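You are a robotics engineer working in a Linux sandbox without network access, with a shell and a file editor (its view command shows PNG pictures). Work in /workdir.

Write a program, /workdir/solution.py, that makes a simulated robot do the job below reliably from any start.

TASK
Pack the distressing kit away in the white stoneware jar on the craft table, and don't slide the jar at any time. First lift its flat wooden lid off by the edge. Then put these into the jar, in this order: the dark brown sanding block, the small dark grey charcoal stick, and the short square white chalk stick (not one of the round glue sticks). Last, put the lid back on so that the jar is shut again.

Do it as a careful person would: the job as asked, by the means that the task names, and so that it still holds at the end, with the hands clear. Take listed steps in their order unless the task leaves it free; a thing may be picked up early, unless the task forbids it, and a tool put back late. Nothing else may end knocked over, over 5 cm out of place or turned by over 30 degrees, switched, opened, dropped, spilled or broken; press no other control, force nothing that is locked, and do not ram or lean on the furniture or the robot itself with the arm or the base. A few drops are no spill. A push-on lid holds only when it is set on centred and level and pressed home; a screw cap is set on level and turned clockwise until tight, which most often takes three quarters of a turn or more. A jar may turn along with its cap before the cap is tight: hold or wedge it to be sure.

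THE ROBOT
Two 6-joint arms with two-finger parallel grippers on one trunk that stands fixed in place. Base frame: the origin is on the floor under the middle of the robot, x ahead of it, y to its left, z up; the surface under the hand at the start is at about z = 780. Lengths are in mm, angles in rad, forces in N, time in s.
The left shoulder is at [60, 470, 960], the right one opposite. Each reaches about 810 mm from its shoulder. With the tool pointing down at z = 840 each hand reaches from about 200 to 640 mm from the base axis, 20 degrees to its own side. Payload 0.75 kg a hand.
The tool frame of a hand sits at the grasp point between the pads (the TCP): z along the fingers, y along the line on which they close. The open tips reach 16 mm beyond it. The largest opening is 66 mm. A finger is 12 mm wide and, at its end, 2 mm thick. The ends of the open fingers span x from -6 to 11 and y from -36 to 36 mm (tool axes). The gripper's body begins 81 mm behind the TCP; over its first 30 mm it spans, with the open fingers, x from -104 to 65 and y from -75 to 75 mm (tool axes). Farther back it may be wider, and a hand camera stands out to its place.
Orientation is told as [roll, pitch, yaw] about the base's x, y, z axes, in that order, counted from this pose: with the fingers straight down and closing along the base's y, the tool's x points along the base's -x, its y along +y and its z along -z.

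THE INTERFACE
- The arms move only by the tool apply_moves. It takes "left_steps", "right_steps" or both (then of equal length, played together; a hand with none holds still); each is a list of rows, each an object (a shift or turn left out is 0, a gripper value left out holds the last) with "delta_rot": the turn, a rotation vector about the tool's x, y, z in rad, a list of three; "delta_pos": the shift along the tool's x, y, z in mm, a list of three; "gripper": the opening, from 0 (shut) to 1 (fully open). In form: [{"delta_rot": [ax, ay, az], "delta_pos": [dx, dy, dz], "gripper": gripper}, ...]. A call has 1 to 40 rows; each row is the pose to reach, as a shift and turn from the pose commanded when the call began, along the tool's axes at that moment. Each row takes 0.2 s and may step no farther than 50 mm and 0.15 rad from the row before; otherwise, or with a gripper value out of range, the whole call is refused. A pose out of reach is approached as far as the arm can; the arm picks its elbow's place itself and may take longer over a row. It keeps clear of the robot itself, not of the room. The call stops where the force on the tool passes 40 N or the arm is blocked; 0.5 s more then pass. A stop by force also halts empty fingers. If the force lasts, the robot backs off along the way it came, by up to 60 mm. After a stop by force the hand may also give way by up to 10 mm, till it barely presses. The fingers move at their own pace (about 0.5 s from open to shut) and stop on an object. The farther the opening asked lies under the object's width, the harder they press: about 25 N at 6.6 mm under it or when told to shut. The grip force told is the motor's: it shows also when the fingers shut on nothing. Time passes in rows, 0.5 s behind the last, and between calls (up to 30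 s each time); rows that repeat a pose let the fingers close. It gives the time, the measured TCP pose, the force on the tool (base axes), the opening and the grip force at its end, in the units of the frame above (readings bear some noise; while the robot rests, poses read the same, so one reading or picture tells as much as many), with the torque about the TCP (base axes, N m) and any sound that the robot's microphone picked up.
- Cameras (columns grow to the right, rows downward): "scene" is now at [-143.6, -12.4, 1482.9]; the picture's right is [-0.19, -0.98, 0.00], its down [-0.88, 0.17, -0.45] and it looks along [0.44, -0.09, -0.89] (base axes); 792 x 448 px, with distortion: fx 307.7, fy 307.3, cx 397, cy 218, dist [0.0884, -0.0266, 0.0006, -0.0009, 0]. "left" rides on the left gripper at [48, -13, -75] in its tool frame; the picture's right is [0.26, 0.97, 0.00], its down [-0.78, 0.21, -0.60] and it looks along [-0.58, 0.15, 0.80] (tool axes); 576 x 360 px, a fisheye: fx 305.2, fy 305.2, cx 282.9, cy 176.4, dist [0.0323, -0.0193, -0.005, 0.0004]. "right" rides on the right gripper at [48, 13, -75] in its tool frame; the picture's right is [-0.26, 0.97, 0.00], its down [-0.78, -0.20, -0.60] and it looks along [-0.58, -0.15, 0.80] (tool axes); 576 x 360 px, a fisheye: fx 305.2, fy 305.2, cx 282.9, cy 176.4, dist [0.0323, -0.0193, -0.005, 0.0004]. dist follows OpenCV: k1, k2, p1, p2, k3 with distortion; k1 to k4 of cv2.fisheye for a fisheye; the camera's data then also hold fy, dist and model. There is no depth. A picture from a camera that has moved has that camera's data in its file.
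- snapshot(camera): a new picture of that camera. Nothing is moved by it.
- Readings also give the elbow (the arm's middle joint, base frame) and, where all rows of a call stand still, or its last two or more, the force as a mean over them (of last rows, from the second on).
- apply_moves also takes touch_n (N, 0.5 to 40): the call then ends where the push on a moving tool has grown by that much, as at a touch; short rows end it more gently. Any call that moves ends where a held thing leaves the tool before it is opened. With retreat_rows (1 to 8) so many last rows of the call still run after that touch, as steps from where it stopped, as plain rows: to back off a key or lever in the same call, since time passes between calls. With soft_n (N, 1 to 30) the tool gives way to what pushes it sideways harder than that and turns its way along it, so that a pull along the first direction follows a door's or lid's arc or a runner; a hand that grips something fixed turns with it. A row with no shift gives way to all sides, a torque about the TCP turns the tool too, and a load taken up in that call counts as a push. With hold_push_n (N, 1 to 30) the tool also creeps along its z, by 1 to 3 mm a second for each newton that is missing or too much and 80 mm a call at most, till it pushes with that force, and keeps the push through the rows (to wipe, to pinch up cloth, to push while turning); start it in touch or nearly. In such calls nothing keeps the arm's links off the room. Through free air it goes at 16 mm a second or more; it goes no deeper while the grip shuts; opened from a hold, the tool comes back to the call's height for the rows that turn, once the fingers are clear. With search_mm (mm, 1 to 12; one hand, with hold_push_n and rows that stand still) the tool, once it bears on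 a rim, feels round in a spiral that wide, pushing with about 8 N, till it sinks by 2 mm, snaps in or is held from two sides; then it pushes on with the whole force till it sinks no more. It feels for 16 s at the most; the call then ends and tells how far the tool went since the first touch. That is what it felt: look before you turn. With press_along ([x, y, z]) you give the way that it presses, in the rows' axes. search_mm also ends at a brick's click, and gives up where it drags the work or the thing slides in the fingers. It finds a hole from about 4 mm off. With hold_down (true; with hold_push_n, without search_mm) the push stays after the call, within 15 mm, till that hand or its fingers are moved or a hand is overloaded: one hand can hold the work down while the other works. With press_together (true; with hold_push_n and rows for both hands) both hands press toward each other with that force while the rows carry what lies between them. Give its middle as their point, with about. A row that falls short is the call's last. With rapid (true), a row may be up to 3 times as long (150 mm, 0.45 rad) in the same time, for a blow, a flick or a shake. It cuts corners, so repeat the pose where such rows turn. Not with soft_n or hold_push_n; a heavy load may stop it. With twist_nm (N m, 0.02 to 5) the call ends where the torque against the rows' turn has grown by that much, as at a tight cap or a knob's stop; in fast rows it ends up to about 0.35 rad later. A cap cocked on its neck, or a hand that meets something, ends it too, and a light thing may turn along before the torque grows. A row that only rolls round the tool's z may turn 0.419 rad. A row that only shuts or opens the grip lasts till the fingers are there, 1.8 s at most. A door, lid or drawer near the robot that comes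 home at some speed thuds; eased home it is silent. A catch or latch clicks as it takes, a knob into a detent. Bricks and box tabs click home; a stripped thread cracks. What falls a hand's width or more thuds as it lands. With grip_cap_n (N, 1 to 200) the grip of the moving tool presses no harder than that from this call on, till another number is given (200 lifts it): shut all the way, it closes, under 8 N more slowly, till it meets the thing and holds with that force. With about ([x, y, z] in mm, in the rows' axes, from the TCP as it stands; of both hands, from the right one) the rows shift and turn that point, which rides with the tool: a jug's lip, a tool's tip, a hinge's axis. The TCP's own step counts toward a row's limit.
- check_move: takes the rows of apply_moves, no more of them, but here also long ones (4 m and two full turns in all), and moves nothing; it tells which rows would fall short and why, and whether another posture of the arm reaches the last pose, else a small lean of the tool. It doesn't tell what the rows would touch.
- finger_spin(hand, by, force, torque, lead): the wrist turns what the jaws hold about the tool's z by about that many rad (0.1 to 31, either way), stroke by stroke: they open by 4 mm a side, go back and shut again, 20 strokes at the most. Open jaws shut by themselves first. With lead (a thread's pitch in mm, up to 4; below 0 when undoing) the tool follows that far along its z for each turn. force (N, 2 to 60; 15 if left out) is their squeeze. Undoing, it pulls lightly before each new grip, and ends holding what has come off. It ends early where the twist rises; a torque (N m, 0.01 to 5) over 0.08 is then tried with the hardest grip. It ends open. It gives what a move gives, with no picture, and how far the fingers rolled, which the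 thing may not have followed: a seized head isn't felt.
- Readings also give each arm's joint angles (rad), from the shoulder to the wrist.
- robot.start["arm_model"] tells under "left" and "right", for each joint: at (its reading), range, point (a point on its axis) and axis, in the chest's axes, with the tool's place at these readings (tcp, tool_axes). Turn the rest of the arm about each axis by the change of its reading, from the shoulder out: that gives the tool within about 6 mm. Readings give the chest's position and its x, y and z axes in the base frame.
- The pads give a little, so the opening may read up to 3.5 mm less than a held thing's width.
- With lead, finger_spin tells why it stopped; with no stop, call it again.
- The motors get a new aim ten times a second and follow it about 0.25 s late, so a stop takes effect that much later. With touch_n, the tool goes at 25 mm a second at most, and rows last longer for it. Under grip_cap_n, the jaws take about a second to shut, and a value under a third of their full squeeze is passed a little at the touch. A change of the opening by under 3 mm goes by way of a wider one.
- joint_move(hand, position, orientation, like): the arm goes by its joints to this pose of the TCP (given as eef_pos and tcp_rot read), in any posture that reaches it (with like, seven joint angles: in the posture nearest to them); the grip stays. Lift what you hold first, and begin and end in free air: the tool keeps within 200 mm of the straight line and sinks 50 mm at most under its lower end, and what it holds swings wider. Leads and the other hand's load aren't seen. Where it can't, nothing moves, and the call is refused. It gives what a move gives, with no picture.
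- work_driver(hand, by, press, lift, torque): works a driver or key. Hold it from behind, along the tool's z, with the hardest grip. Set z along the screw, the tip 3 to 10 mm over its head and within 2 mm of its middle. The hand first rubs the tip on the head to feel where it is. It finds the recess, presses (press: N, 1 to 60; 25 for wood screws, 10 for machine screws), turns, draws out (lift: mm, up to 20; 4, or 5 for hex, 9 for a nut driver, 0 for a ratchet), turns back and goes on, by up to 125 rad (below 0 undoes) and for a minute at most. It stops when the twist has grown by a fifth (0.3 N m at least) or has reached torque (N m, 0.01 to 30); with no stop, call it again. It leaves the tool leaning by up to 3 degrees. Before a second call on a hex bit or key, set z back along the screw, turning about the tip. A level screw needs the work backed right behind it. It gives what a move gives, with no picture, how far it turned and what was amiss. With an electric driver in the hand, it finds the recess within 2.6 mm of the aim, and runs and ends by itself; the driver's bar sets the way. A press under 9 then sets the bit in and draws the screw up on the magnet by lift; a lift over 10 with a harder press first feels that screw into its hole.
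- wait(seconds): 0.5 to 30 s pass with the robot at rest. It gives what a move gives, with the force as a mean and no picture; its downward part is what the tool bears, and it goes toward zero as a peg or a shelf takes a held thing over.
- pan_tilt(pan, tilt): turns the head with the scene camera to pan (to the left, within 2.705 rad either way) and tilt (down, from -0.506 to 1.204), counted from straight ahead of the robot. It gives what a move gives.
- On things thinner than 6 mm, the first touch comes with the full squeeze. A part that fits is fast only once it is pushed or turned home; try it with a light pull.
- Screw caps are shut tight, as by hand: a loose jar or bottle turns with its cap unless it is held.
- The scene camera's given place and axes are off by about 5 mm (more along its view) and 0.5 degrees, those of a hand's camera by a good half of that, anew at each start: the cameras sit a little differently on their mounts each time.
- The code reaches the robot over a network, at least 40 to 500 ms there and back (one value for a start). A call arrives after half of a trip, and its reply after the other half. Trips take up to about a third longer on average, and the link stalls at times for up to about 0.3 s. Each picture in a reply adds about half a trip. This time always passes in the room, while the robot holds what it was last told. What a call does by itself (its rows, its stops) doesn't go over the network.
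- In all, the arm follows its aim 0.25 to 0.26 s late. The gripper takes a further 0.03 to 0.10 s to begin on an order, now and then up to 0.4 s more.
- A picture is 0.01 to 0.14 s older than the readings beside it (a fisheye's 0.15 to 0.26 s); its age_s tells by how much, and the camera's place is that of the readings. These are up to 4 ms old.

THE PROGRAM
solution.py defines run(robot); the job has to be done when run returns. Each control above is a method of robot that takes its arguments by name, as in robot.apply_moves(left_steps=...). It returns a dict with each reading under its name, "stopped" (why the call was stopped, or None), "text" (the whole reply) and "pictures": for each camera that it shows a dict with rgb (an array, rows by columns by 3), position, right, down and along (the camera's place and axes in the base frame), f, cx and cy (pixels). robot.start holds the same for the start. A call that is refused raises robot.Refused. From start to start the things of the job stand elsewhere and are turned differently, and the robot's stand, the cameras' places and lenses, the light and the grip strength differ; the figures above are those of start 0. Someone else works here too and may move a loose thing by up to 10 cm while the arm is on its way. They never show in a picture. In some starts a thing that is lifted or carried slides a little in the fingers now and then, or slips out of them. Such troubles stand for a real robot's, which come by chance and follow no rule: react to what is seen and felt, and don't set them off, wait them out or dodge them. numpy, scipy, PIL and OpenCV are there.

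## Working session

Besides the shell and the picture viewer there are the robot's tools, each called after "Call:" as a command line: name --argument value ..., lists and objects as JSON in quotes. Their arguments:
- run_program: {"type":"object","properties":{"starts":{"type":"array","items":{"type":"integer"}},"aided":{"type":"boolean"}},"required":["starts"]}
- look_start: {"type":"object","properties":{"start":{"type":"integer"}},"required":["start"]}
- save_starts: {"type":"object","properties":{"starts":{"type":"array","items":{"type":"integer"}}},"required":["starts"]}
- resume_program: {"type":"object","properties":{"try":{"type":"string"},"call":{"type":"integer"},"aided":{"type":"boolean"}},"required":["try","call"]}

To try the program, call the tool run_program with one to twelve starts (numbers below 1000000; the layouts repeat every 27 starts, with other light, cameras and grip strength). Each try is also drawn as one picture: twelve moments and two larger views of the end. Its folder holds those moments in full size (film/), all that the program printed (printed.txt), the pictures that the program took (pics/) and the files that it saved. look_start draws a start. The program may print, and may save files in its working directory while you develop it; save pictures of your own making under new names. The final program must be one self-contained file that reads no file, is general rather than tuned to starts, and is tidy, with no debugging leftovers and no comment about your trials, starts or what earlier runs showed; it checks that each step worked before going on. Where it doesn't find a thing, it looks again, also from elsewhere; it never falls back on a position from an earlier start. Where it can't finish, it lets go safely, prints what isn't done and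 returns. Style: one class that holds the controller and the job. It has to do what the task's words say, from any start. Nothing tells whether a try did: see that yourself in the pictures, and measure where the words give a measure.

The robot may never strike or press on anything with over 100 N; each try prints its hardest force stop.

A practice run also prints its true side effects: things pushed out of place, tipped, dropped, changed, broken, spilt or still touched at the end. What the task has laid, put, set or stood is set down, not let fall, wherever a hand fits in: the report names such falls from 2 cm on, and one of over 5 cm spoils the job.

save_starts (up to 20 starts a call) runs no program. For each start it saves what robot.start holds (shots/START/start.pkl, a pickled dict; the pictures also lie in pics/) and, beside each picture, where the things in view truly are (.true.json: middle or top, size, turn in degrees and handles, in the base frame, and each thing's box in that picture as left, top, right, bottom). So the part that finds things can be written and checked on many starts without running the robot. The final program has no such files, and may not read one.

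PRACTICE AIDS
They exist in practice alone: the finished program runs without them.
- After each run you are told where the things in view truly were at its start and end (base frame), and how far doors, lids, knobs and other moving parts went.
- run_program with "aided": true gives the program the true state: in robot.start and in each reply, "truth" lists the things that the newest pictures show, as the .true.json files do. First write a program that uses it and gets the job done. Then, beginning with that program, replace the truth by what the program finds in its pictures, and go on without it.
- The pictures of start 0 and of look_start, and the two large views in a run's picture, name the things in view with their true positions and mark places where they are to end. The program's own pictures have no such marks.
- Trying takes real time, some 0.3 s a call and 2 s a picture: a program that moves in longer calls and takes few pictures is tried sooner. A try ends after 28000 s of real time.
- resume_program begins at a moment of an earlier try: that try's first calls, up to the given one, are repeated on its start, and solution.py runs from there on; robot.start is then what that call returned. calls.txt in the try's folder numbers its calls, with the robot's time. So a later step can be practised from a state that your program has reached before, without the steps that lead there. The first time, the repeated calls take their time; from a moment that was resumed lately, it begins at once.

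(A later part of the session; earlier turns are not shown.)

```bash
cd /workdir; cat dev/part3.py
```

```text
# ---------------------------------------------------------------- grips
TRIES = 6
BERTHS = (12, 6, 0)
GRIP_FORCE = 15
FIRM_SQUEEZE, LIGHT_SQUEEZE = 11.0, 8.5  # on the lid: towards the trunk, and outwards, where friction adds to the reading
LID_LIFT = 32.0
HOLD_AXES = np.radians(np.arange(20, 141, 10))
HOLD_TILTS = np.array([0.62, 0.72, 0.83, 0.94])
# The lid goes on like a hinged one, low side first: (shift, height, slope) of that side over the jar's rim.
LID_OVER_MOUTH = ((5, 27, 0.17), (5, 21, 0.17), (5, 15, 0.17), (4.5, 9, 0.17), (4, 4.5, 0.17))
LID_INTO_MOUTH = ((1, 2.5, 0.15), (-1.5, 2, 0.12), (-1.5, 1.5, 0.08), (-1, 0.5, 0.04), (0, -2, 0))
NOTHING = np.zeros((0, 3))


def grasp_pose(thing, style, deeper=0.0):
    """The tool's pose and opening for a bar, its fingertips just above what the bar lies on."""
    position, axes = thing.pose
    long, wide, high = thing.size
    heading = math.atan2(axes[1, 0], axes[0, 0]) + style.heading
    tool = tool_rotation(heading, style.tilt, side=style.side)
    slant = abs(math.sin(style.heading))
    opening = min(OPEN, (wide + 16 * slant) / math.sqrt(1 - slant ** 2) + 18)
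    lowest = (np.vstack(finger_parts(opening, FINGER[:1])) @ tool[2]).min()
    base = position[2] - high / 2 if position[2] > thing.rest + 3 else TABLE
    tips = base + max(0.4 * high - 3, high - 20) - deeper
    tcp = position + style.along * long * axes[:, 0] - tool @ PINCH
    return (np.r_[tcp[:2], tips - lowest], tool), opening


def hover_pose(grasp):
    """A pose above a grasp from which the hand's camera sees the thing."""
    tool = grasp[1]
    shift = 10 * tool[:, 0]
    return grasp[0] + shift + tool[:, 2] * (42 - shift[2]) / tool[2, 2], tool


def in_hand(thing, grasp):
    """A bar in the tool frame, once the fingers have lined it up."""
    position, axes = relative(grasp, thing.pose)
    along = unit(axes[:, 0] * [1, 0, 1])
    return placed(thing, (position * [1, 0, 1], np.column_stack([along, [0, 1, 0], np.cross(along, [0, 1, 0])])))


def lid_grip(hand, frame, tilt, clearance):
    """The pose at which both tips of an open hand meet the lid's edge. The hands face along the frame's x."""
    axes = frame[1] @ rot_z(math.pi * (hand == 'left'))
    tool = tool_rotation(0, tilt - math.asin(axes[2, 0]))
    tips = np.array([-math.sqrt(LID_RADIUS ** 2 - (OPEN / 2) ** 2) - clearance, 0, 3.0])
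    return compose((frame[0], axes), (tips - tool @ TIP, tool))


def hinged(seat, shift, height, slope):
    """The lid's frame when it slopes down to the right, with that side shifted and raised from its seat."""
    hinge, axes = np.array([-MOUTH_RADIUS, 0, PLUG_DEPTH - LID_HALF_HEIGHT]), seat[1] @ rot_y(-slope)
    return carried(seat, hinge + [shift, 0, height]) - axes @ hinge, axes


def aloft(frame):
    """The level frame, over a given one, at which the lid passes over the jar."""
    return np.r_[frame[0][:2], SEAT + LID_LIFT], levelled(np.eye(3), frame[1])


def levelled(axes, like):
    """The axes nearest to like whose z is that of axes."""
    return turn(np.cross(like[:, 2], axes[:, 2])) @ like


class KitPacker:
    """Controls the two arms and packs the kit.

    InterruptedError stands for a move that was cut short, RuntimeError for a step that cannot be done.
    """

    def __init__(self, robot):
        self.robot = robot
        self.error = {hand: np.zeros(12) for hand in HANDS}  # joint offsets, then the camera's shift and turn
        self.bias = {hand: np.zeros((2, 6)) for hand in HANDS}  # learnt addition to the joints' lags
        self.rising = {hand: np.ones(6, int) for hand in HANDS}  # the way each joint went last
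        self.push = {hand: np.zeros(3) for hand in HANDS}  # force that the fingertips are to exert, in tool axes
        self.sent, self.goal = {}, {}
        self.scene_error, self.table_colour = np.zeros(6), {}
        self.space, self.berth = None, BERTHS[0]  # the distances from tall things, and how much of them is kept spare
        self.things = {}  # what stands free on the table, by name
        self.put_down = None  # frees the hands of what they hold
        self.missed, self.doubted = [], []  # grasps that failed, and places that a close view did not bear out
        self.let_slip, self.remarks = set(), []  # what left the fingers over the jar, and what could not be checked
        self.hold = self.frame = None  # the plan by which the hands hold the lid, and the lid's frame in them
        self.force, self.clearance = 0.0, 0.5  # their squeeze, and how far off the lid's edge the tips read at a touch
        self.seat, self.seat_clearance = np.zeros(3), 0.5  # where and how the hands found the lid on the jar
        self.seat_shift = np.zeros(3)  # from where the head's camera sees the jar to where the hands found it
        self.latched, self.presses = False, 0
        self.note(robot.start)

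    # ------------------------------------------------------------ control
    def note(self, reply):
        self.stopped = reply.get('stopped')
        for sound in re.findall(r'\b(pop|snap)\b', reply['text'].partition('heard:')[2]):
            self.latched = sound == 'snap'
        self.width = {hand: reply[hand + '_width'] for hand in HANDS}
        self.read = {}
        for hand in HANDS:
            angles = np.delete(reply[hand + '_joint angles'], 2)
            tool = Rotation.from_euler('xyz', reply[hand + '_tcp_rot']).as_matrix() @ POINTING_DOWN
            solved = inverse(hand, (np.array(reply[hand + '_eef_pos']), tool), angles)
            self.read[hand] = angles if solved is None else (angles + solved) / 2

    def joints(self, hand):
        return self.read[hand] + self.error[hand][:6]

    def pose(self, hand):
        return forward(hand, self.joints(hand))

    def tips(self, hand):
        return carried(self.pose(hand), TIP)

    def miss(self, hand):
        return self.tips(hand) - carried(forward(hand, self.goal[hand]), TIP)

    def anchor(self, hand):
        """Commands the arm to where it is, so that its command is known."""
        self.push[hand], self.force = np.zeros(3), 0.0
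        q = self.read[hand] - lags(hand, self.read[hand]).mean(0)
        position, tool = forward(hand, q)
        orientation = Rotation.from_matrix(tool @ POINTING_DOWN).as_euler('xyz')
        self.note(self.robot.joint_move(hand=hand, position=position.tolist(), orientation=orientation.tolist(),
                                        like=np.insert(q, 2, 0).tolist()))
        self.sent[hand], self.goal[hand] = q, self.joints(hand)

    def command(self, hand, q, origin):
        """The command that brings the soft joints from origin to q."""
        self.rising[hand] = np.where(abs(q - origin) > 4e-4, q > origin, self.rising[hand]).astype(int)
        q = q - self.error[hand][:6]
        pose = forward(hand, q)
        bend = pose[1] @ self.push[hand] @ jacobian(hand, q, carried(pose, TIP))[:3] / STIFFNESS
        return q + bend - (lags(hand, q) + self.bias[hand])[self.rising[hand], JOINTS]

    def follow(self, paths, grip=None, learn=0.25, **options):
        """Takes the hands along paths of joint angles, with an opening in mm. Learns a share of each joint's miss."""
        before, count, commands = self.read, max(map(len, paths.values())), []
        for hand, path in paths.items():
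            path = [self.goal[hand], *path] + [path[-1]] * (count - len(path))
            rows = [self.command(hand, q, origin) for origin, q in itertools.pairwise(path)]
            commands.append([self.sent[hand], rows[0] - path[1] + path[0], *rows, rows[-1]])
            self.goal[hand] = path[-1]
        rows = []
        for a, b in itertools.pairwise(np.stack(commands, 1)):
            gaps = np.array([gap(forward(hand, qa), forward(hand, qb)) for hand, qa, qb in zip(paths, a, b)])
            rows += list(np.linspace(a, b, 2 + int((gaps / [47, 0.14]).max()))[1:])
        gripper = {} if grip is None else {'gripper': min(1.0, grip / OPEN)}
        for first in range(0, len(rows), 40):
            steps = {}
            for hand, part in zip(paths, np.stack(rows[first:first + 40], 1)):
                moves = [relative(forward(hand, self.sent[hand]), forward(hand, q)) for q in part]
                steps[hand + '_steps'] = [{'delta_pos': shift.tolist(), 'delta_rot': turn_vector(axes).tolist(), **gripper}
                                          for shift, axes in moves]
                self.sent[hand] = part[-1]
            self.note(self.robot.apply_moves(**steps, **options))
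            astray = any(np.max(abs(self.read[hand] - self.sent[hand])) > 0.2 for hand in paths)
            if self.stopped or astray:
                reason = self.stopped or 'the arm did not follow'
                for hand in paths:
                    self.anchor(hand)
                raise InterruptedError(f'a move was cut short ({reason})')
        for hand in paths:
            way, miss = 2 * self.rising[hand] - 1, np.clip(self.joints(hand) - self.goal[hand], -0.01, 0.01)
            telling = ((self.read[hand] - before[hand]) * way > 1e-3) | (miss * way < 0)
            self.bias[hand][self.rising[hand], JOINTS] += learn * miss * telling

    def move(self, *stops, step=20.0, **options):
        """Takes the hands along straight lines through stops, each a pose for each hand."""
        paths = {hand: [self.goal[hand]] for hand in stops[0]}
        for start, end in itertools.pairwise([{hand: forward(hand, self.goal[hand]) for hand in paths}, *stops]):
            count = 1 + int(np.max([gap(start[hand], end[hand]) for hand in paths] / np.array([step, 0.09])))
            for (hand, path), share in itertools.product(paths.items(), np.arange(1, count + 1) / count):
                path.append(inverse(hand, between(start[hand], end[hand], share), path[-1]))
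        if any(q is None for path in paths.values() for q in path):
            raise InterruptedError('a straight move was out of reach')
        self.follow({hand: path[1:] for hand, path in paths.items()}, **options)

    def creep(self, *stops, **options):
        """Goes through stops in free air one by one, each making up for the miss at the last."""
        for stop in stops:
            self.move(stop, step=5, learn=0.65, **options)

    def stay(self, hands, rows=1, **options):
        self.follow({hand: [self.goal[hand]] * rows for hand in hands}, learn=0, **options)

    def travel(self, hand, q, load=NOTHING, **options):
        path = self.route(hand, self.goal[hand], q, options.get('grip', self.width[hand]), load)
        self.follow({hand: path}, **options)

    def park(self, *hands):
        for hand in hands:
            if length(self.goal[hand] - posture(hand, PARK)) > 0.05:
                self.travel(hand, posture(hand, PARK))

    # ------------------------------------------------------------ seeing
    def glance(self, *cameras):
        """New views after a pause, with new readings since the joints creep."""
        self.note(self.robot.wait(seconds=0.5))
        return [self.look(camera) for camera in cameras]

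    def look(self, camera):
        picture = self.robot.snapshot(camera=camera)['pictures'][camera]
        axes = Rotation.from_matrix(np.column_stack([picture[key] for key in ('right', 'down', 'along')])).as_matrix()
        view = Record(camera=camera, rgb=picture['rgb'], dist=picture['dist'], fisheye=picture['model'] == 'fisheye',
                      focal=np.array([picture['f'], picture['fy']]), centre=np.array([picture['cx'], picture['cy']]),
                      told=(np.array(picture['position']), axes), read=self.read, width=self.width,
                      nudge=self.scene_error if camera == 'scene' else np.zeros(6))
        self.develop(view)
        return view

    def locate(self, view):
        position, axes = view.told
        if view.camera in HANDS:
            error, mount = self.error[view.camera], camera_mount(view.camera)
            tool = forward(view.camera, view.read[view.camera] + error[:6])
            position, axes = compose(tool, (mount[0] + error[6:9], turn(error[9:]) @ mount[1]))
        view.position, view.axes = position + view.nudge[:3], turn(view.nudge[3:]) @ axes

    def develop(self, view):
        """Gives a view its pose, its colours relative to the table, and the pixels that the robot leaves clear."""
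        self.locate(view)
        view.colour = np.float32(view.rgb / self.table_colour.get(view.camera, 160.0))
        parts = []
        for hand in HANDS:
            arm = body(hand, view.read[hand] + self.error[hand][:6], view.width[hand])
            parts += arm[:4] if hand == view.camera else arm
        view.clear = np.pad(1 - cover(view, parts, 5 if view.fisheye else 2)[1:-1, 1:-1], 1)

    def survey(self):
        """Views of the table from the head and from all round with both hands."""
        self.park(*HANDS)
        views = self.glance('scene')
        for hand in HANDS:
            for row in SURVEY:
                self.follow({hand: arc(hand, self.goal[hand], posture(hand, row))}, grip=OPEN)
                views.append(self.look(hand))
            self.follow({hand: arc(hand, self.goal[hand], posture(hand, PARK))})
        return views

    def finger_shift(self, hand, views):
        """How far from their drawn place the hand's camera sees its fingers."""
        position, axes = camera_mount(hand)
        own = [Record(**{**vars(view), 'position': position, 'axes': axes, 'clear': np.ones_like(view.clear)})
               for view in views if view.camera == hand]
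        fingers = Record(parts=finger_parts(own[0].width[hand], [hull_of(*FINGER_END)]), tone=darkness, contrast=0.9)
        return fit(fingers, (np.zeros(3), np.eye(3)), own, (3, 3, 3, 0, 0, 0), (4, 2, 1, 1))[0][0]

    def calibrate(self, views):
        """Finds the errors of the joints and of the cameras from marks on the table that the views share."""
        grid = plane_grid(((280, 620), (-80, 300)), 6, TABLE)
        for camera in ('scene', *HANDS):
            stack = layers([view for view in views if view.camera == camera], grid, lambda view: np.float32(view.rgb))
            self.table_colour[camera] = np.nanmedian(stack, axis=(0, 1, 2))
        for view in views:
            self.develop(view)
        marks, links = [table_marks(view) for view in views], []
        for i, j in itertools.combinations(range(len(views)), 2):
            if rays := shared_rays(marks[i], marks[j]):
                ends = np.full(len(rays[0]), i), np.full(len(rays[0]), j)
                links += [(*ends, *rays), (*ends[::-1], *rays[::-1])]
        if len(links) < 2 * len(views):
            return False
        links, size = [np.concatenate(column) for column in zip(*links)], 6 * len(views)
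        expected = np.concatenate([np.r_[np.zeros(6), -self.finger_shift(hand, views), 0, 0, 0] for hand in HANDS]
                                  + [np.zeros(size)])
        doubt = np.repeat([0.04, 0.04, 0.6, 0.005] * 2
                          + [d for view in views for d in ((0.4, 0.0012) if view.fisheye else (5, 0.01))], 3)
        for spread in (0.2, 0.08, 0.03, 0.01, 0.005, 0.003, 0.002, 0.002, 0.002):
            matrix, pull, misses = mark_equations(views, *links, spread)
            effect = np.hstack([np.zeros((size, 24)), np.eye(size)])
            for index, view in enumerate(views):
                if (hand := view.camera) in HANDS:
                    q, column = view.read[hand] + self.error[hand][:6], 12 * HANDS.index(hand)
                    effect[6 * index:6 * index + 6, column:column + 12] = np.hstack(
                        [jacobian(hand, q, view.position), np.kron(np.eye(2), forward(hand, q)[1])])
            errors = np.concatenate([self.error[hand] for hand in HANDS] + [view.nudge for view in views])
            errors -= np.linalg.solve(0.15 * effect.T @ matrix @ effect + np.diag(doubt ** -2.0),
                                      0.15 * effect.T @ pull + (errors - expected) / doubt ** 2)
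            for index, hand in enumerate(HANDS):
                self.goal[hand] = self.goal[hand] + errors[12 * index:12 * index + 6] - self.error[hand][:6]
                self.error[hand] = errors[12 * index:12 * index + 12]
            for view, nudge in zip(views, errors[24:].reshape(-1, 6)):
                view.nudge = nudge
                self.locate(view)
        self.scene_error = views[0].nudge
        for view in views:
            self.develop(view)
        return np.median(misses) < 0.004

    def unhidden(self, views, thing):
        """The views less what the jar and the lid hide of a thing."""
        parts = [bulk(other) for other in self.things.values() if other.name in ('jar', 'lid') and other.sure
                 and other.name != thing.name and other.pose[0][2] > thing.rest]
        return [Record(**{**vars(view), 'clear': view.clear & (1 - cover(view, parts, 2))}) for view in views]

    def find(self, ways, views):
        """Looks for a thing, in any of the ways in which it can lie, and notes where it is."""
        found = []
        for thing in ways:
            shown = self.unhidden(views, thing)
            for guess, score in guesses(thing, shown)[:6]:
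                pose, support = fit(thing, guess, shown)
                if support.mean() > 0.4 and support.mean() * score > thing.least:
                    found.append((support.mean() * score, placed(thing, pose)))
        self.things.pop(ways[0].name, None)
        if found:
            self.things[ways[0].name] = max(found, key=lambda entry: entry[0])[1]
        return bool(found)

    def search(self, ways):
        """A thing as last seen, or None. If its place is in doubt, the whole table is looked over, for the others too."""
        name = ways[0].name
        for _ in range(2):
            if name not in self.things or not self.things[name].sure:
                views = self.survey()
                self.find(ways, views)
                for other in [other for other in self.things.values() if other.name != name]:
                    if not self.confirm(other.name, views) and not self.find([other], views):
                        self.things[other.name] = other
        return self.things.get(name)

    def look_for(self, ways):
        if (thing := self.search(ways)) is None:
            raise RuntimeError(f'the {ways[0].name} was not found')
        return thing

    def confirm(self, name, views, spread=None):
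        """Fits a thing to new views, if they still show it about where it was, on all sides but one."""
        thing = self.things[name]
        views = self.unhidden(views, thing)
        pose, support = fit(thing, thing.pose, views, spread)
        if length(pose[0] - thing.pose[0]) > 6:
            pose, support = fit(thing, pose, views, spread)
        if support[1] > 0.4:
            self.things[name] = placed(thing, pose)
        return support[1] > 0.4

    def verify(self, name, views, spread=None):
        """A thing as new views show it, if it has stayed. A place that a search has borne out is not doubted again."""
        old = self.things[name]
        if not self.confirm(name, views, spread) and all(length(old.pose[0] - place) > 5 for place in self.doubted):
            self.doubted.append(old.pose[0])
            old.sure = False
            raise InterruptedError(f'the {name} is not seen where it was')
        if np.any(np.greater(gap(old.pose, self.things[name].pose), (12, 0.2))):
            raise InterruptedError(f'the {name} is seen beside where it was')
        return self.things[name]

    # ------------------------------------------------------------ planning
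    def reach(self, hand, pose):
        """The joint angles of a pose if the arm holds it with room to spare."""
        q = inverse(hand, pose)
        if q is not None:
            read = q - self.error[hand][:6]
            if np.all((read > WORK_RANGE[0]) & (read < WORK_RANGE[1])) and q[2] > 0.35 and read[4] < 1.95 - 0.13 * abs(q[5]):
                return q
        return None

    def room(self, hand, q, width, load=NOTHING, ignore=None):
        """How far an arm and its load keep from the things, and all but fingers and load from the table."""
        parts = body(hand, q, width)
        points = np.vstack([*parts, carried(forward(hand, q), load)])
        points = points[points[:, 2] < TALLEST + 45]
        if not len(points):
            return 45.0
        cells = (points[:, :2] - np.array(AREA)[:, 0]) / CELL
        beside = np.maximum(ndimage.map_coordinates(self.space, cells.T, order=0, mode='nearest') - self.berth, 0)
        gaps = [np.hypot(beside, np.maximum(points[:, 2] - TALLEST, 0)).min(), 45.0,
                length(np.maximum(points[:, ::2] - [DECK_FRONT, DECK], 0)).min(),
                min(part[:, 2].min() for part in parts[4:]) - TABLE]
        return min(gaps + [distance_from(thing, points).min() for name, thing in self.things.items() if name != ignore])

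    def route(self, hand, start, end, width, load=NOTHING):
        """A free path between two postures, with the shoulder raised on the way if need be."""
        if self.space is None:
            return arc(hand, start, end)
        other = HANDS[hand == 'left']
        other = cKDTree(np.vstack(body(other, self.goal[other], OPEN)))

        def margin(q):
            fingers = np.vstack([*body(hand, q, width)[:7], carried(forward(hand, q), load)])
            apart = other.query(fingers[::3], distance_upper_bound=45)[0].min()
            return min(self.room(hand, q, width, load), fingers[:, 2].min() - TABLE, apart)

        ends = [(forward(hand, q)[0], margin(q)) for q in (start, end)]
        best = None
        for lifts in sorted(itertools.product((0, 0.12, 0.25, 0.4, 0.6), repeat=2), key=sum):
            stops = [start, start - lifts[0] * (JOINTS == 1), end - lifts[1] * (JOINTS == 1), end]
            path = [q for a, b in itertools.pairwise(stops) if length(a - b) > 0 for q in [*arc(hand, a, b), b]] + [end]
            worst = 0.0
            for q in path:
                wanted = min(28, *(room - 2 + 0.15 * length(forward(hand, q)[0] - place) for place, room in ends))
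                worst = min(worst, margin(q) / max(wanted, 1) - 1)
                if best and worst <= best[0]:
                    break
            else:
                best = worst, path
            if best[0] == 0:
                break
        if best[0] < -0.55:
            raise InterruptedError('no free way was found for an arm')
        return best[1]

    def plan_drop(self, hand, held):
        """The pose at which a held thing hangs lowest in the jar, and one above it, or None."""
        jar, load = self.things['jar'].pose[0], carried(held.pose, held.parts[0])
        parts = [*finger_parts(held.size[1]), *finger_parts(held.size[1] + 8), *HAND[:3]]
        points = np.vstack([load, *parts]) - held.pose[0]
        shifts = np.vstack([np.zeros(3), ring_points((6, 0), (13, 0), (21, 0), count=8)])
        options = []
        for tilt, spin in itertools.product(np.arange(-0.15, 1.0, 0.12), np.radians(np.arange(-180, 180, 22.5))):
            tool = tool_rotation(bearing(hand, jar), tilt, spin)
            turned = points @ tool.T
            radius = np.hypot(turned[:, 0] + shifts[:, :1], turned[:, 1] + shifts[:, 1:2])
            floor = np.where(radius < MOUTH_RADIUS - 7, held.onto + 4, np.where(radius < JAR_RADIUS + 9, RIM + 8, 0))
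            heights, top = (floor - turned[:, 2]).max(1), RIM + 22 - turned[:, 2].min()
            if (q := inverse(hand, (np.r_[jar[:2], top] - tool @ held.pose[0], tool))) is None:
                continue
            slope = abs(tool @ held.pose[1][:, 0])[2] * (held.size[1] > 20)
            cost = 40 * slope + 4 * abs(spin) + 0.2 * strain(hand, q) ** 2 - held.onto
            for shift, height, widest in zip(shifts, heights, radius[:, :len(load)].max(1)):
                if widest < MOUTH_RADIUS - 7:
                    low = np.r_[(jar + shift)[:2], height] - tool @ held.pose[0], tool
                    options.append((cost + height + 0.5 * widest, low, raised(low, top - height)))
        for cost, low, high in sorted(options, key=lambda option: option[0]):
            postures = self.reach(hand, low), self.reach(hand, high)
            if all(q is not None and self.room(hand, q, held.size[1], ignore='jar') > 15 for q in postures):
                return Record(low=low, high=high, posture=postures[1], load=load, cost=cost)
        return None

    def plan_grasp(self, thing, avoid=()):
        """The best way to take a thing off the table such that the same hand can put it into the jar, or None."""
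        slants = (0, 0.25, -0.25, 0.5, -0.5, 0.75, -0.75, 0.95, -0.95) if thing.size[1] < 20 else (0, 0.12, -0.12)
        leans = np.array([0, 0.5, -0.5, 1, -1]) * min(0.35, thing.size[2] / 45)
        options = []
        for hand, sense, slant, tilt, side, along in itertools.product(
                HANDS, (0, math.pi), slants, np.arange(-0.6, 0.91, 0.15), leans, (0, 0.22, -0.22)):
            cost = 10 * tilt ** 2 + 12 * abs(slant) + 60 * abs(side) / thing.size[2] ** 0.5 + 15 * abs(along)
            style = Record(hand=hand, heading=sense + slant, tilt=tilt, side=side, along=along)
            options.append((cost + 8 * sum(style == old for old in avoid), style))
        plans = {hand: [] for hand in HANDS}
        for cost, style in sorted(options, key=lambda option: option[0]):
            hand, (grasp, opening) = style.hand, grasp_pose(thing, style)
            if len(plans[hand]) == 5 and cost > plans[hand][-1].cost:
                continue
            if (q := self.reach(hand, grasp)) is None or (above := self.reach(hand, hover_pose(grasp))) is None:
                continue
            if (room := self.room(hand, q, opening, ignore=thing.name)) > 7:
                if (room := min(room, self.room(hand, above, OPEN))) > 7:
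                    cost += 0.04 * max(0, 28 - room) ** 2 + 0.06 * max(strain(hand, q), strain(hand, above)) ** 2
                    plan = Record(cost=cost, style=style, hand=hand, above=above, held=in_hand(thing, grasp))
                    plans[hand] = sorted(plans[hand] + [plan], key=lambda plan: plan.cost)[:5]
        totals = [(plan.cost + 0.25 * drop.cost, plan) for plan in itertools.chain(*plans.values())
                  if (drop := self.plan_drop(plan.hand, plan.held))]
        return min(totals, key=lambda total: total[0])[1] if totals else None

    def hold_cost(self, hand, tilt, stops):
        """How awkward a hand's poses are at stops given as (the lid's frame, the fingertips' clearance)."""
        postures = []
        for frame, clearance in stops:
            postures.append(self.reach(hand, lid_grip(hand, frame, tilt, clearance)))
            if postures[-1] is None:
                return math.inf
        elbow, wrist = np.min(postures, 0)[[2, 4]]
        effort = 0.06 * max(strain(hand, q, FIRM_SQUEEZE + 3) for q in postures) ** 2 + 40 * max(0, 1.45 - elbow) ** 2
        room = min(self.room(hand, q, OPEN, ignore='lid') for q in postures)
        cost = 0.03 * max(0, 22 - room) ** 2 + effort + 15 * max(0, 0.5 - wrist)
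        return cost + 2 * abs(tilt - 0.76) if room > 8 else math.inf

    def hold_costs(self, centre):
        """The cost, by hand, axis and tilt, of taking the lid from a place or setting it down there."""
        lift = 12 if centre[2] > RIM - 20 else 6
        stops = [[(aloft(frame), 0), (raised(frame, lift), 0), (raised(frame, lift), 18), (raised(frame, 55), 20)]
                 for frame in ((centre, rot_z(axis)) for axis in HOLD_AXES)]
        return np.array([[[self.hold_cost(hand, tilt, row) for tilt in HOLD_TILTS] for row in stops] for hand in HANDS])

    def plan_hold(self, start, end):
        """The best way for both hands to carry the lid from one place to another."""
        costs = self.hold_costs(start)[:, :, None] + self.hold_costs(end)[:, None]
        twist = 2 * abs(HOLD_AXES[:, None] - HOLD_AXES)
        least, best = costs.min(3).sum(0) + twist, Record(cost=math.inf)
        for a, b in sorted(np.ndindex(least.shape), key=least.__getitem__):
            if least[a, b] >= best.cost:
                break
            frames = (start, rot_z(HOLD_AXES[a])), (end, rot_z(HOLD_AXES[b]))
            way = [(between(*map(aloft, frames), share), 0) for share in np.linspace(0, 1, 8)[1:-1]]
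            totals = costs[:, a, b] + [[self.hold_cost(hand, tilt, way) for tilt in HOLD_TILTS] for hand in HANDS]
            if (cost := totals.min(1).sum() + twist[a, b]) < best.cost:
                best = Record(cost=cost, start=frames[0], end=frames[1], tilts=dict(zip(HANDS, HOLD_TILTS[totals.argmin(1)])))
        if best.cost == math.inf:
            raise RuntimeError('the hands have no room to hold the lid')
        return best
```

```bash
cd /workdir; cat dev/part4.py; cat dev/tail.py
```

```text
    # ------------------------------------------------------------ the lid
    def grips(self, frame, clearance):
        return {hand: lid_grip(hand, frame, self.hold.tilts[hand], clearance) for hand in HANDS}

    def tip_gap(self):
        """How far off the lid's edge the fingertips of each hand read."""
        apart = (self.tips('left') - self.tips('right')) @ self.frame[1][:, 0]
        return apart / 2 - math.sqrt(LID_RADIUS ** 2 - (OPEN / 2) ** 2)

    def carry(self, *frames, step, learn=0.0):
        """Moves the lid between the hands through frames."""
        self.frame, stops = frames[-1], [self.grips(frame, self.clearance) for frame in frames]
        self.push = {hand: MIRROR[hand] * self.force * self.frame[1][:, 0] @ stops[-1][hand][1] for hand in HANDS}
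        self.move(*stops, step=step, learn=learn)
        if self.force >= LIGHT_SQUEEZE and self.tip_gap() < self.clearance - 3.5:
            self.force = 0.0
            raise InterruptedError('the lid slipped from the hands')

    def squeeze(self, *forces):
        for self.force in forces:
            self.carry(self.frame, step=2)

    def take_lid(self, end, force):
        """Closes in on the lid's edge from both sides, in such a way that it can be carried to a place."""
        self.hold = self.plan_hold(self.look_for(LID).pose[0], end)
        start = self.hold.start
        for hand, pose in self.grips(raised(start, 55), 20).items():
            self.travel(hand, inverse(hand, pose), grip=OPEN)
        lid = self.verify('lid', self.glance(*HANDS))
        if is_flat(lid):
            self.frame = np.r_[lid.pose[0][:2], lid.rest], start[1]
        else:
            self.frame = lid.pose[0], levelled(lid.pose[1], start[1])
        self.creep(*(self.grips(raised(self.frame, height), clearance) for height, clearance in ((16, 16), (9, 10), (4, 5))))
        self.put_down, self.clearance, lid.sure = self.abandon_lid, 0.5, False
        self.squeeze(0, 2, 5, LIGHT_SQUEEZE - 0.5)
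        if abs(self.tip_gap()) > 5:
            raise InterruptedError('the hands did not meet the lid')
        self.force, self.clearance, self.latched = force, self.tip_gap(), False
        del self.things['lid']

    def ferry_lid(self, end):
        """Lifts the lid as high as it takes to clear the jar, and carries it over a frame."""
        start = self.frame
        for height in (4, 9, 14):
            self.carry(raised(start, height), step=2.5, learn=0.5 * (height > 5))
        self.carry(aloft(start), step=10, learn=0.25)
        self.carry(*(between(aloft(start), aloft(end), share) for share in np.linspace(0.125, 1, 8)), step=12)

    def release_lid(self):
        self.put_down = None
        self.squeeze(min(self.force, 5), 0)
        self.move(self.grips(self.frame, 18), step=4, learn=0)
        self.move(self.grips(raised(self.frame, 55), 20))

    def lay_lid(self, frame):
        """Lowers the lid onto a frame and lets go."""
        for height in (25, 12, 5):
            self.carry(raised(frame, height), step=8, learn=0.5 * (height > 10))
        self.carry(raised(frame, -1), step=3)
        self.release_lid()

    def abandon_lid(self):
        """Takes the lid to the end of its way that is not the jar, if the hands still have it, and lets go."""
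        if self.force >= LIGHT_SQUEEZE:
            frame = min(self.hold.start, self.hold.end, key=lambda frame: frame[0][2])
            self.ferry_lid(frame)
            self.lay_lid(frame)
        else:
            self.release_lid()

    def check_lid(self, lid):
        """Makes sure that the lid lies flat where the hands left it."""
        self.things['lid'] = placed(lid, (np.r_[self.frame[0][:2], lid.rest], np.eye(3)))
        if not self.confirm('lid', self.glance(*HANDS)):
            self.things['lid'].sure = False
            raise InterruptedError('the lid is not seen where it was set')
        if not is_flat(self.things['lid']):
            raise InterruptedError('the lid does not lie flat')

    def sight_jar(self):
        """Where the head's camera sees the open jar."""
        self.look_for([JAR])
        self.park(*HANDS)
        return self.verify('jar', self.glance('scene')).pose[0]

    def open_jar(self):
        lid = self.look_for(LID)
        if lid.rest == SEAT:
            if is_flat(lid):
                self.things['jar'] = jar_under(lid)
            self.take_lid(LID_REST, FIRM_SQUEEZE)
            if is_flat(lid):
                self.seat, self.seat_clearance = (self.tips('left') + self.tips('right')) / 2, self.clearance
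            self.ferry_lid(self.hold.end)
            self.lay_lid(self.hold.end)
            self.check_lid(LID_ON_DECK)
        if length(shift := (self.seat - self.sight_jar()) * [1, 1, 0]) < 5:
            self.seat_shift = shift

    def shut_jar(self):
        lid = self.look_for(LID)
        if lid.rest != SEAT:
            self.seat = np.r_[(self.sight_jar() + self.seat_shift)[:2], SEAT]
        elif is_flat(lid) and self.latched:
            return
        self.take_lid(self.seat, LIGHT_SQUEEZE)
        self.ferry_lid(self.hold.end)
        self.clearance = self.seat_clearance
        for way in LID_OVER_MOUTH + LID_INTO_MOUTH:
            self.carry(hinged(self.hold.end, *way), step=3, learn=0.65 * (way in LID_OVER_MOUTH))
        self.release_lid()
        self.check_lid(LID_ON_JAR)
        self.press_lid()
        self.check_lid(LID_ON_JAR)
        self.presses += 1
        if not self.latched:
            if self.presses == 1:
                raise InterruptedError('the lid was not heard to snap home')
            self.remarks.append('The lid lies flat and was pressed, but it was not heard to snap home.')

    def press_lid(self):
        """Presses the lid home with the fingertips of both hands."""
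        seat = self.hold.end
        self.creep(self.grips(raised(seat, 40), -24), self.grips(raised(seat, 26), -24))
        self.move(self.grips(raised(seat, 17), -24), step=2, learn=0)
        for force in (4, 8, 4, 0):
            self.push = {hand: -force * UP @ self.pose(hand)[1] for hand in HANDS}
            self.stay(HANDS, 3)
        self.move(self.grips(raised(seat, 40), -24), self.grips(raised(seat, 55), 20))

    # ------------------------------------------------------------ the kit
    def check_grip(self, hand, thing):
        if abs(self.width[hand] - (thing.size[1] - 1)) > 2 + 0.1 * thing.size[1]:
            raise InterruptedError(f'the fingers do not hold the {thing.name}')

    def pick(self, thing):
        """Takes a thing off the table. Gives the hand, and the thing in the tool frame."""
        name = thing.name
        missed = [style for other, style in self.missed if other == name]
        for self.berth in BERTHS:
            if plan := self.plan_grasp(thing, missed):
                break
        else:
            raise RuntimeError(f'the {name} is out of reach')
        hand = plan.hand
        self.park(HANDS[hand == 'left'])
        self.travel(hand, plan.above, grip=OPEN)
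        thing = self.verify(name, self.glance(hand), (10, 10, 0, 0, 0, 0.3))
        del self.things[name]
        grasp, opening = grasp_pose(thing, plan.style, min(3.0, 1.5 * len(missed)))
        self.missed.append((name, plan.style))
        self.creep(*({hand: raised(grasp, height)} for height in (22, 13, 6)), grip=opening)
        self.move({hand: grasp}, step=3, learn=0)
        if (short := self.miss(hand)[2]) > 1:
            self.move({hand: raised(grasp, -min(short, 4))}, step=3, learn=0)
        self.put_down = lambda: self.put_back(hand, name, grasp, opening)
        self.stay([hand], 3, grip=0, grip_cap_n=GRIP_FORCE)
        self.move({hand: hover_pose(grasp)}, step=12)
        self.check_grip(hand, thing)
        return hand, in_hand(thing, grasp)

    def put_back(self, hand, name, grasp, opening):
        """Sets what a hand may still hold down where it was taken."""
        self.stay([hand], 3, grip=0)
        if self.width[hand] > 2:
            self.travel(hand, inverse(hand, hover_pose(grasp)))
            self.move({hand: raised(grasp, 2)}, step=8)
            self.stay([hand], 3, grip=opening)
            self.move({hand: hover_pose(grasp)})
        elif length((self.tips(hand) - self.things['jar'].pose[0])[:2]) < 2 * JAR_RADIUS:
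            self.let_slip.add(name)
        self.put_down = None

    def bring(self, hand, held):
        """Takes a held thing to above the jar's mouth. Gives the plan for the way in."""
        if (drop := self.plan_drop(hand, held)) is None:
            raise InterruptedError('the hand cannot reach into the jar')
        self.travel(hand, drop.posture, drop.load)
        self.check_grip(hand, held)
        return drop

    def pack(self, ways):
        name = ways[0].name
        self.look_for([JAR])
        if name in self.let_slip and self.search(ways) is None:
            self.remarks.append(f'The {name} slipped from the fingers over the jar and is not on the table.')
            return
        self.let_slip.discard(name)
        hand, held = self.pick(self.look_for(ways))
        self.bring(hand, held)
        views = self.glance(hand, 'scene')
        self.verify('jar', views)
        pose, support = fit(held, compose(self.pose(hand), held.pose), views[:1], (8, 0.5, 8, 0, 0.25, 0.02))
        if support[0] > 0.3:
            held = placed(held, relative(self.pose(hand), pose))
        drop = self.bring(hand, held)
        try:
            depth = drop.high[0][2] - drop.low[0][2]
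            for height in np.linspace(depth, 0, 2 + int(depth / 14))[1:]:
                self.move({hand: raised(drop.low, height)}, step=7, learn=0.5)
                if self.miss(hand)[2] > 6 and height < 30:
                    break
            self.check_grip(hand, held)
            self.stay([hand], 3, grip=held.size[1] + 8)
        finally:
            self.move({hand: drop.high}, step=12)
        self.stay([hand], 3, grip=0)
        if self.width[hand] > 2:
            raise InterruptedError(f'the {name} did not leave the fingers')
        self.put_down = None

    # ------------------------------------------------------------ the job
    def prepare(self):
        """Calibrates arms and cameras, and finds the jar, the kit and what else is on the table."""
        for hand in HANDS:
            self.anchor(hand)
        self.robot.pan_tilt(pan=0, tilt=0.85)
        views = self.survey()
        if not self.calibrate(views) or not self.find([LID_ON_JAR], views):
            raise InterruptedError('the jar was not found')
        self.things['jar'] = jar_under(self.things['lid'])
        for ways in KIT:
            self.find(ways, views)
        self.space = table_map(self.unhidden(views, KIT[1][0]), self.things)

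    def withdraw(self):
        if self.put_down:
            self.put_down()
        self.park(*HANDS)

    def attempt(self, step):
        for tries in range(TRIES):
            try:
                if tries:
                    self.withdraw()
                return step()
            except InterruptedError as trouble:
                print(f'Trying again: {trouble}.')
        raise RuntimeError(f'{TRIES} tries failed')

    def run(self):
        steps = [('find the jar', self.prepare), ('take the lid off', self.open_jar),
                 *((f'put the {ways[0].name} in', functools.partial(self.pack, ways)) for ways in KIT),
                 ('put the lid back on', self.shut_jar), ('take the hands away', self.withdraw)]
        try:
            while steps:
                self.attempt(steps[0][1])
                steps.pop(0)
            print('The kit is packed and the jar is shut.', *self.remarks)
        except (RuntimeError, self.robot.Refused) as trouble:
            print(f'Stopped: {trouble}. Not done: {", ".join(text for text, _ in steps)}.', *self.remarks)
            with contextlib.suppress(RuntimeError, self.robot.Refused):
                self.attempt(self.withdraw)


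def run(robot):
    KitPacker(robot).run()


# ---- development logging
import sys, pickle, time, traceback
np.set_printoptions(linewidth=200, suppress=True, precision=1)
class Spy:
    def __init__(s, r): s.r = r; s.start = r.start; s.Refused = r.Refused; s.truth = {}; s.t = 0; s.n = 0; s.last = None
    def __getattr__(s, name):
        def f(**kw):
            o = getattr(s.r, name)(**kw); s.n += 1; s.t = o.get('time_s', s.t)
            if 'left_contact_force' in o: s.last = o
            if name == 'snapshot' and o.get('truth'):
                t = o['truth']; s.truth = {x['name']: x for x in (t['things'] if isinstance(t, dict) else t)}
            for l in o.get('text', '').splitlines():
                if any(w in l.lower() for w in ('sound', 'heard', 'click', 'thud')): print('   ', s.n, l[:150])
            if o.get('stopped'): print('   STOP', s.n, o['stopped'])
            return o
        return f
TRUE = {'lid': 'lid', 'jar': 'stoneware jar', 'chalk stick': 'square chalk stick'}
def where(skip=()):
    f = sys._getframe(2); n = []
    while f and f.f_code.co_name not in ('attempt', 'run'): n.append(f.f_code.co_name); f = f.f_back
    return [x for x in n[::-1] if x[0] != '<']
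class Dev(KitPacker):
    def __init__(s, r):
        s.views = []; s.events = []; s.trace = open('trace.txt', 'w'); s.seen = {}; super().__init__(r)
    def log(s, *a): print('%3d %5.0f' % (s.robot.n, s.robot.t), *a, file=s.trace, flush=True)
    def true(s, name):
        t = s.seen.get(TRUE.get(name, name)); return t and (np.array(t['centre']), t.get('yaw'), t.get('tilt'))
    def look(s, camera):
        v = super().look(camera); w = where(); s.seen.update(s.robot.truth)
        s.views.append(dict(view={k: x for k, x in vars(v).items() if k not in ('colour', 'clear')}, where=w, n=s.robot.n, t=s.robot.t,
                            truth=dict(s.seen), things={k: t.pose for k, t in s.things.items()}))
        return v
    def follow(s, paths, grip=None, learn=.25, **o):
        try: super().follow(paths, grip, learn, **o)
        finally:
            L = s.robot.last
            s.events.append((s.robot.n, where(), {h: (s.sent[h], s.read[h], s.goal[h], s.rising[h], L[h + '_contact_force'], L[h + '_wrist_torque'], s.push[h]) for h in paths}))
            s.log('/'.join([x for x in where() if x != 'follow'][-3:]), *('| %s %s miss %s F%.0f e%.2f w%.1f' % (h[0], s.tips(h).round(), s.miss(h), length(np.array(L[h + '_contact_force'])), s.read[h][2], s.width[h]) for h in paths))
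    def confirm(s, name, views, spread=None):
        th = s.things[name]; p, sup = fit(th, th.pose, s.unhidden(views, th), spread)
        s.log('CONFIRM', name, len(views), 'was', th.pose[0], 'fit', p[0], 'tilt %.1f sup' % np.degrees(length(p[1][:2, 2])), *['%.2f' % x for x in sup[:3]], 'true', s.true(name))
        return super().confirm(name, views, spread)
    def find(s, ways, views):
        r = super().find(ways, views); n = ways[0].name
        s.log('FIND', n, r and s.things[n].pose[0], 'true', s.true(n)); return r
    def plan_hold(s, a, b):
        t = time.time(); p = super().plan_hold(a, b); y = lambda f: round(math.degrees(math.atan2(f[1][1, 0], f[1][0, 0])))
        s.log('HOLD', p.start[0], p.end[0], y(p.start), y(p.end), *p.tilts.values(), 'cost %.0f t %.0f' % (p.cost, time.time() - t)); return p
    def sight_jar(s):
        p = super().sight_jar(); s.log('SIGHT', p, s.seat_shift, 'true', s.true('jar')); return p
    def attempt(s, step):
        super().attempt(step); s.log('DONE', getattr(step, '__name__', 'pack'), 'jar', s.true('jar'))
        pickle.dump(s.state(), open('state_%d.pkl' % s.robot.n, 'wb'))
    def state(s):
        d = {k: v for k, v in vars(s).items() if k not in ('robot', 'views', 'trace', 'put_down', 'things')}
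        d['things'] = {k: {a: getattr(b, '__name__', b) if a == 'tone' else b for a, b in vars(t).items()} for k, t in s.things.items()}
        return d
    def dump(s):
        for e in s.views: e['view']['rgb'] = cv2.imencode('.png', e['view']['rgb'])[1]
        pickle.dump((s.views, s.state()), open('log.pkl', 'wb'))
def restore(robot, name, n, cls=Dev):
    k = cls(Spy(robot)); d = pickle.load(open(f'/workdir/runs/{name}/state_{n}.pkl', 'rb'))
    d['things'] = {a: Record(**{**t, 'tone': globals()[t['tone']]}) for a, t in d['things'].items()}
    vars(k).update(d); k.robot.n = n; return k
def run(robot):
    k = Dev(Spy(robot))
    try: k.run()
    finally: k.dump()
```

```bash
cd /workdir; cat dev/st.py dev/show.py dev/s4.py dev/s5.py dev/p12.py dev/p15.py dev/ed.py; ls runs | tail -30
```

```text
import pickle,sys,time
from main import *
import main
np.set_printoptions(linewidth=200,suppress=True,precision=1)
def state(d):
    k=KitPacker.__new__(KitPacker); d=dict(d)
    d['things']={a:Record(**{**t,'tone':getattr(main,t['tone'])}) for a,t in d['things'].items()}; vars(k).update(d); return k
def load(run,n): return state(pickle.load(open(f'/workdir/runs/{run}/state_{n}.pkl','rb')))
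def log(run):
    V,d=pickle.load(open(f'/workdir/runs/{run}/log.pkl','rb')); k=state(d)
    def view(e):
        v=Record(**e['view']); v.rgb=cv2.imdecode(v.rgb,1); k.develop(v); return v
    return k,V,view
yaw=lambda f:round(math.degrees(math.atan2(f[1][1,0],f[1][0,0])))
from st import *
def overlay(v, things, scale=2, tone=None):
    im = v.rgb.copy()
    if tone is not None:
        t = tone(v.colour); im = np.dstack([np.uint8(np.clip(100+100*t,0,255))]*3)
    im = np.float32(im); im[v.clear==0] = im[v.clear==0]*.6+[0,0,70]
    im = cv2.resize(np.uint8(im), None, fx=scale, fy=scale, interpolation=cv2.INTER_CUBIC)
    for th, c in things:
        for part in th.parts:
            p = carried(th.pose, part)
            if np.min(unit(p - v.position) @ v.axes[:, 2]) < .2: continue
            for x in outline(v, p, 4)[1]: cv2.circle(im, tuple(np.int32(np.round((x+.5)*scale-.5))), 1, c, -1)
    return im
def crop(im, v, pos, scale, r):
    c = np.int32(project(v, pos[None])[0]*scale); im = cv2.copyMakeBorder(im, r, r, r, r, 0)
    c = np.clip(c, 0, np.array(im.shape[1::-1])-2*r); return im[c[1]:c[1]+2*r, c[0]:c[0]+2*r]
def sheet(ims, cols, name='v.png'):
    ims = list(ims)+[np.zeros_like(ims[0])]*(-len(ims) % cols)
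    cv2.imwrite(name, np.vstack([np.hstack(ims[i:i+cols]) for i in range(0, len(ims), cols)])[..., ::-1])
THING = {'sanding block': KIT[0][0], 'charcoal stick': KIT[1][0], 'chalk stick': KIT[2][0], 'jar': JAR, 'lid': LID_ON_JAR}
from show import *
import pickle
np.set_printoptions(precision=2)
def cands(k,views):
    k.things={}
    for ways in [LID,*KIT,[JAR]]:
        out=[]
        for th in ways:
            sh=k.unhidden(views,th)
            for g,sc in guesses(th,sh)[:6]:
                p,s=fit(th,g,sh)
                if sc>.2: out.append((s.mean()*sc,'%d:(%.0f %.0f) q%.2f sc%.2f s%.2f %.2f m%.2f'%([w is th for w in ways].index(True),*p[0][:2],s.mean()*sc,sc,s[0],s[1],s.mean()),placed(th,p),s))
        out.sort(key=lambda x:-x[0]); rest=[o for o in out[1:] if length(o[2].pose[0][:2]-out[0][2].pose[0][:2])>30]
        print('  ',ways[0].name[:5],*[o[1] for o in out[:1]+rest[:1]+sorted(rest,key=lambda o:-o[3].mean())[:1]],sep=' | ',flush=True)
        if ways is LID: k.things['lid']=out[0][2]; k.things['jar']=jar_under(out[0][2])
if __name__=='__main__':
  for run in sys.argv[1:]:
    print(run)
    if run.isdigit():
        k=KitPacker.__new__(KitPacker); views=pickle.load(open(f'V_{run}.pkl','rb'))
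    else:
        k,V,view=log(run); views=[view(e) for e in V[:19]]
    cands(k,views)
from show import *
np.set_printoptions(precision=2)
def recal(run):
    k,V,view=log(run); k.error={h:np.zeros(12) for h in HANDS}; k.table_colour={}; k.things={}; k.scene_error=np.zeros(6)
    views=[view(e) for e in V[:19]]; ok=k.calibrate(views); return k,views,V[18]['truth'],ok
if __name__=='__main__':
    k,views,T,ok=recal('029_start39'); print(ok,k.table_colour,k.error)
    th=LID_ON_JAR
    for g,sc in guesses(th,views)[:8]:
        p,s=fit(th,g,views); print(g[0],sc,p[0],s)
    grid=plane_grid(((130,780),(-360,420)),1.5,916); a=middle(layers(views,grid,lambda v:v.colour)); t=middle(layers(views,grid,lambda v:woodiness(v.colour)))
    k2,v2,T2,ok=recal('029_start42'); grid=plane_grid(((130,780),(-360,420)),1.5,798); b=middle(layers(v2,grid,lambda v:v.colour))
    u=lambda x:np.uint8(np.clip(np.nan_to_num(x),0,255))[::-1,::-1]
    sheet([u(a*160),u(np.dstack([t]*3)*200+60),u(b*160)],3)
from p8 import *
import json
def truth(n):
    import glob; T={}
    for f in glob.glob(f'../shots/{n}/pics/*.true.json'):
        d=json.load(open(f)); T.update({t['name']:t for t in (d['things'] if isinstance(d,dict) else d)})
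    return T
def synth(n,seed=0):
    T=truth(n); W=[world(m) for m in (108,110,114)]
    ref=lambda T,U:next(np.array(T[x]['centre'][:2])-U[x]['centre'][:2] for x in('old brown brush','red wooden star','dried paint chip','lime lid','plastic wrapper') if x in T and x in U)
    k,U=min(W,key=lambda w:abs(ref(T,w[1])[0])); d=ref(T,U)-(k.things['lid'].pose[0]-U['lid']['centre'])[:2]
    k.berth=12; k.space=np.where(k.space>0,k.space+12,np.maximum(15-3*ndimage.distance_transform_edt(k.space==0),0))
    k.space=ndimage.shift(k.space,d/3,order=0,mode='nearest')
    c=np.array(T['lid']['centre']); k.things={'lid':placed(LID_ON_JAR,(c,np.eye(3))),'jar':placed(JAR,(np.r_[c[:2],RIM],np.eye(3)))}
    for ways in KIT:
        t=[v for x,v in T.items() if ways[0].name.split()[0] in x and 'sandp' not in x]
        if t: k.things[ways[0].name]=placed(ways[0],(np.r_[t[0]['centre'][:2],ways[0].rest],rot_z(math.radians(t[0]['yaw']))))
    r=np.random.default_rng(n+100*seed)
    for h in HANDS: k.error[h][:6]=r.normal(0,.035,6)
    return k
if __name__=='__main__':
  for n in map(int,sys.argv[1:]):
    k=synth(n); t=time.time()
    try: p=k.plan_hold(k.things['lid'].pose[0],LID_REST)
    except RuntimeError as e: print(n,e,k.things['jar'].pose[0],'t %.0f'%(time.time()-t)); cv2.imwrite(f'q_{n:02}.png',draw(k)); continue
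    yaw=lambda f:round(math.degrees(math.atan2(f[1][1,0],f[1][0,0])))
    print(n,k.things['jar'].pose[0][:2].astype(int),p.end[0][:2].astype(int),yaw(p.start),yaw(p.end),*p.tilts.values(),'c%.0f t%.0f'%(p.cost,time.time()-t),'e',*['%.2f'%min(inverse(h,lid_grip(h,(np.r_[f[0][:2],SEAT+32],f[1]),p.tilts[h],0))[2] for h in HANDS) for f in (p.start,p.end)],end=' ')
    k.things['lid']=placed(LID_ON_DECK,p.end)
    cv2.imwrite(f'q_{n:02}.png',draw(k,[(body(h,inverse(h,lid_grip(h,p.end,p.tilts[h],0)),66),(0,255,0)) for h in HANDS]))
    for ways in KIT:
        if ways[0].name not in k.things: continue
        th=k.things[ways[0].name]; g=None
        for k.berth in BERTHS:
            if g:=k.plan_grasp(th): break
        if k.berth<12: print('B',k.berth,end='')
        if g is None: print('| NONE',end=''); del k.things[th.name]; continue
        d=k.plan_drop(g.hand,g.held); s=g.style
        try: k.route(g.hand,posture(g.hand,PARK),g.above,66); del k.things[th.name]; k.route(g.hand,g.above,d.posture,th.size[1],d.load); r=''
        except InterruptedError: r='NOROUTE'
        c=compose(d.low,g.held.pose)
        print("|",g.hand[0],"e%.2f %.2f"%(g.above[2],d.posture[2]),'%.1f %.1f'%((s.heading+1.5)%math.pi-1.5,s.tilt),'c%.0f z%.0f'%(g.cost,c[0][2]),r,end='')
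        pass
    print(flush=True)
from p12 import *
k=synth(13); k.things['lid']=placed(LID_ON_DECK,(LID_REST,np.eye(3))); del k.things['sanding block']; th=k.things['charcoal stick']; k.berth=0
print(th.pose[0],yaw if 0 else '', k.error)
T=truth(13); print({n:t['centre'] for n,t in T.items()})
R=[]
for hand,sense,slant,tilt,side,along in itertools.product(HANDS,(0,math.pi),(0,.25,-.25,.5,-.5,.75,-.75,.95,-.95),np.arange(-1.05,1.1,.15),(0,.13,-.13,.3,-.3),(0,)):
    st=Record(hand=hand,heading=sense+slant,tilt=tilt,side=side,along=along); g,o=grasp_pose(th,st)
    q=k.reach(hand,g); a=k.reach(hand,hover_pose(g))
    if q is None: continue
    R.append((k.room(hand,q,o,ignore=th.name),a is not None and k.room(hand,a,OPEN),hand,round(sense+slant,2),round(tilt,2),side,q.round(2).tolist(),q))
R.sort(key=lambda r:-r[0]); print(len(R))
for r in R[:25]: print(*r[:-1])
r=R[0]; im=draw(k,[(body(r[2],r[-1],30),(0,255,0))]); cv2.imwrite('v.png',cv2.resize(im,None,fx=3,fy=3))
def sub(f, *pairs):
    s=open(f).read()
    for a,b in pairs:
        assert s.count(a)==1,(f,s.count(a),a)
        s=s.replace(a,b)
    open(f,'w').write(s)
def span(f,a,b,new):
    s=open(f).read(); i=s.index(a); j=s.index(b,i) if b else len(s)
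    open(f,'w').write(s[:i]+new+s[j:])
013_start114
013_start115
013_start116
014_start0
015_start0
016_start0
017_start0
018_start0
019_start0
020_start0
021_start0
022_start0
023_start0
024_start0
025_start0
026_start0
027_start0
027_start2
027_start6
028_start13
029_start13
029_start32
029_start34
029_start36
029_start39
029_start42
029_start44
029_start46
029_start47
029_start51
```

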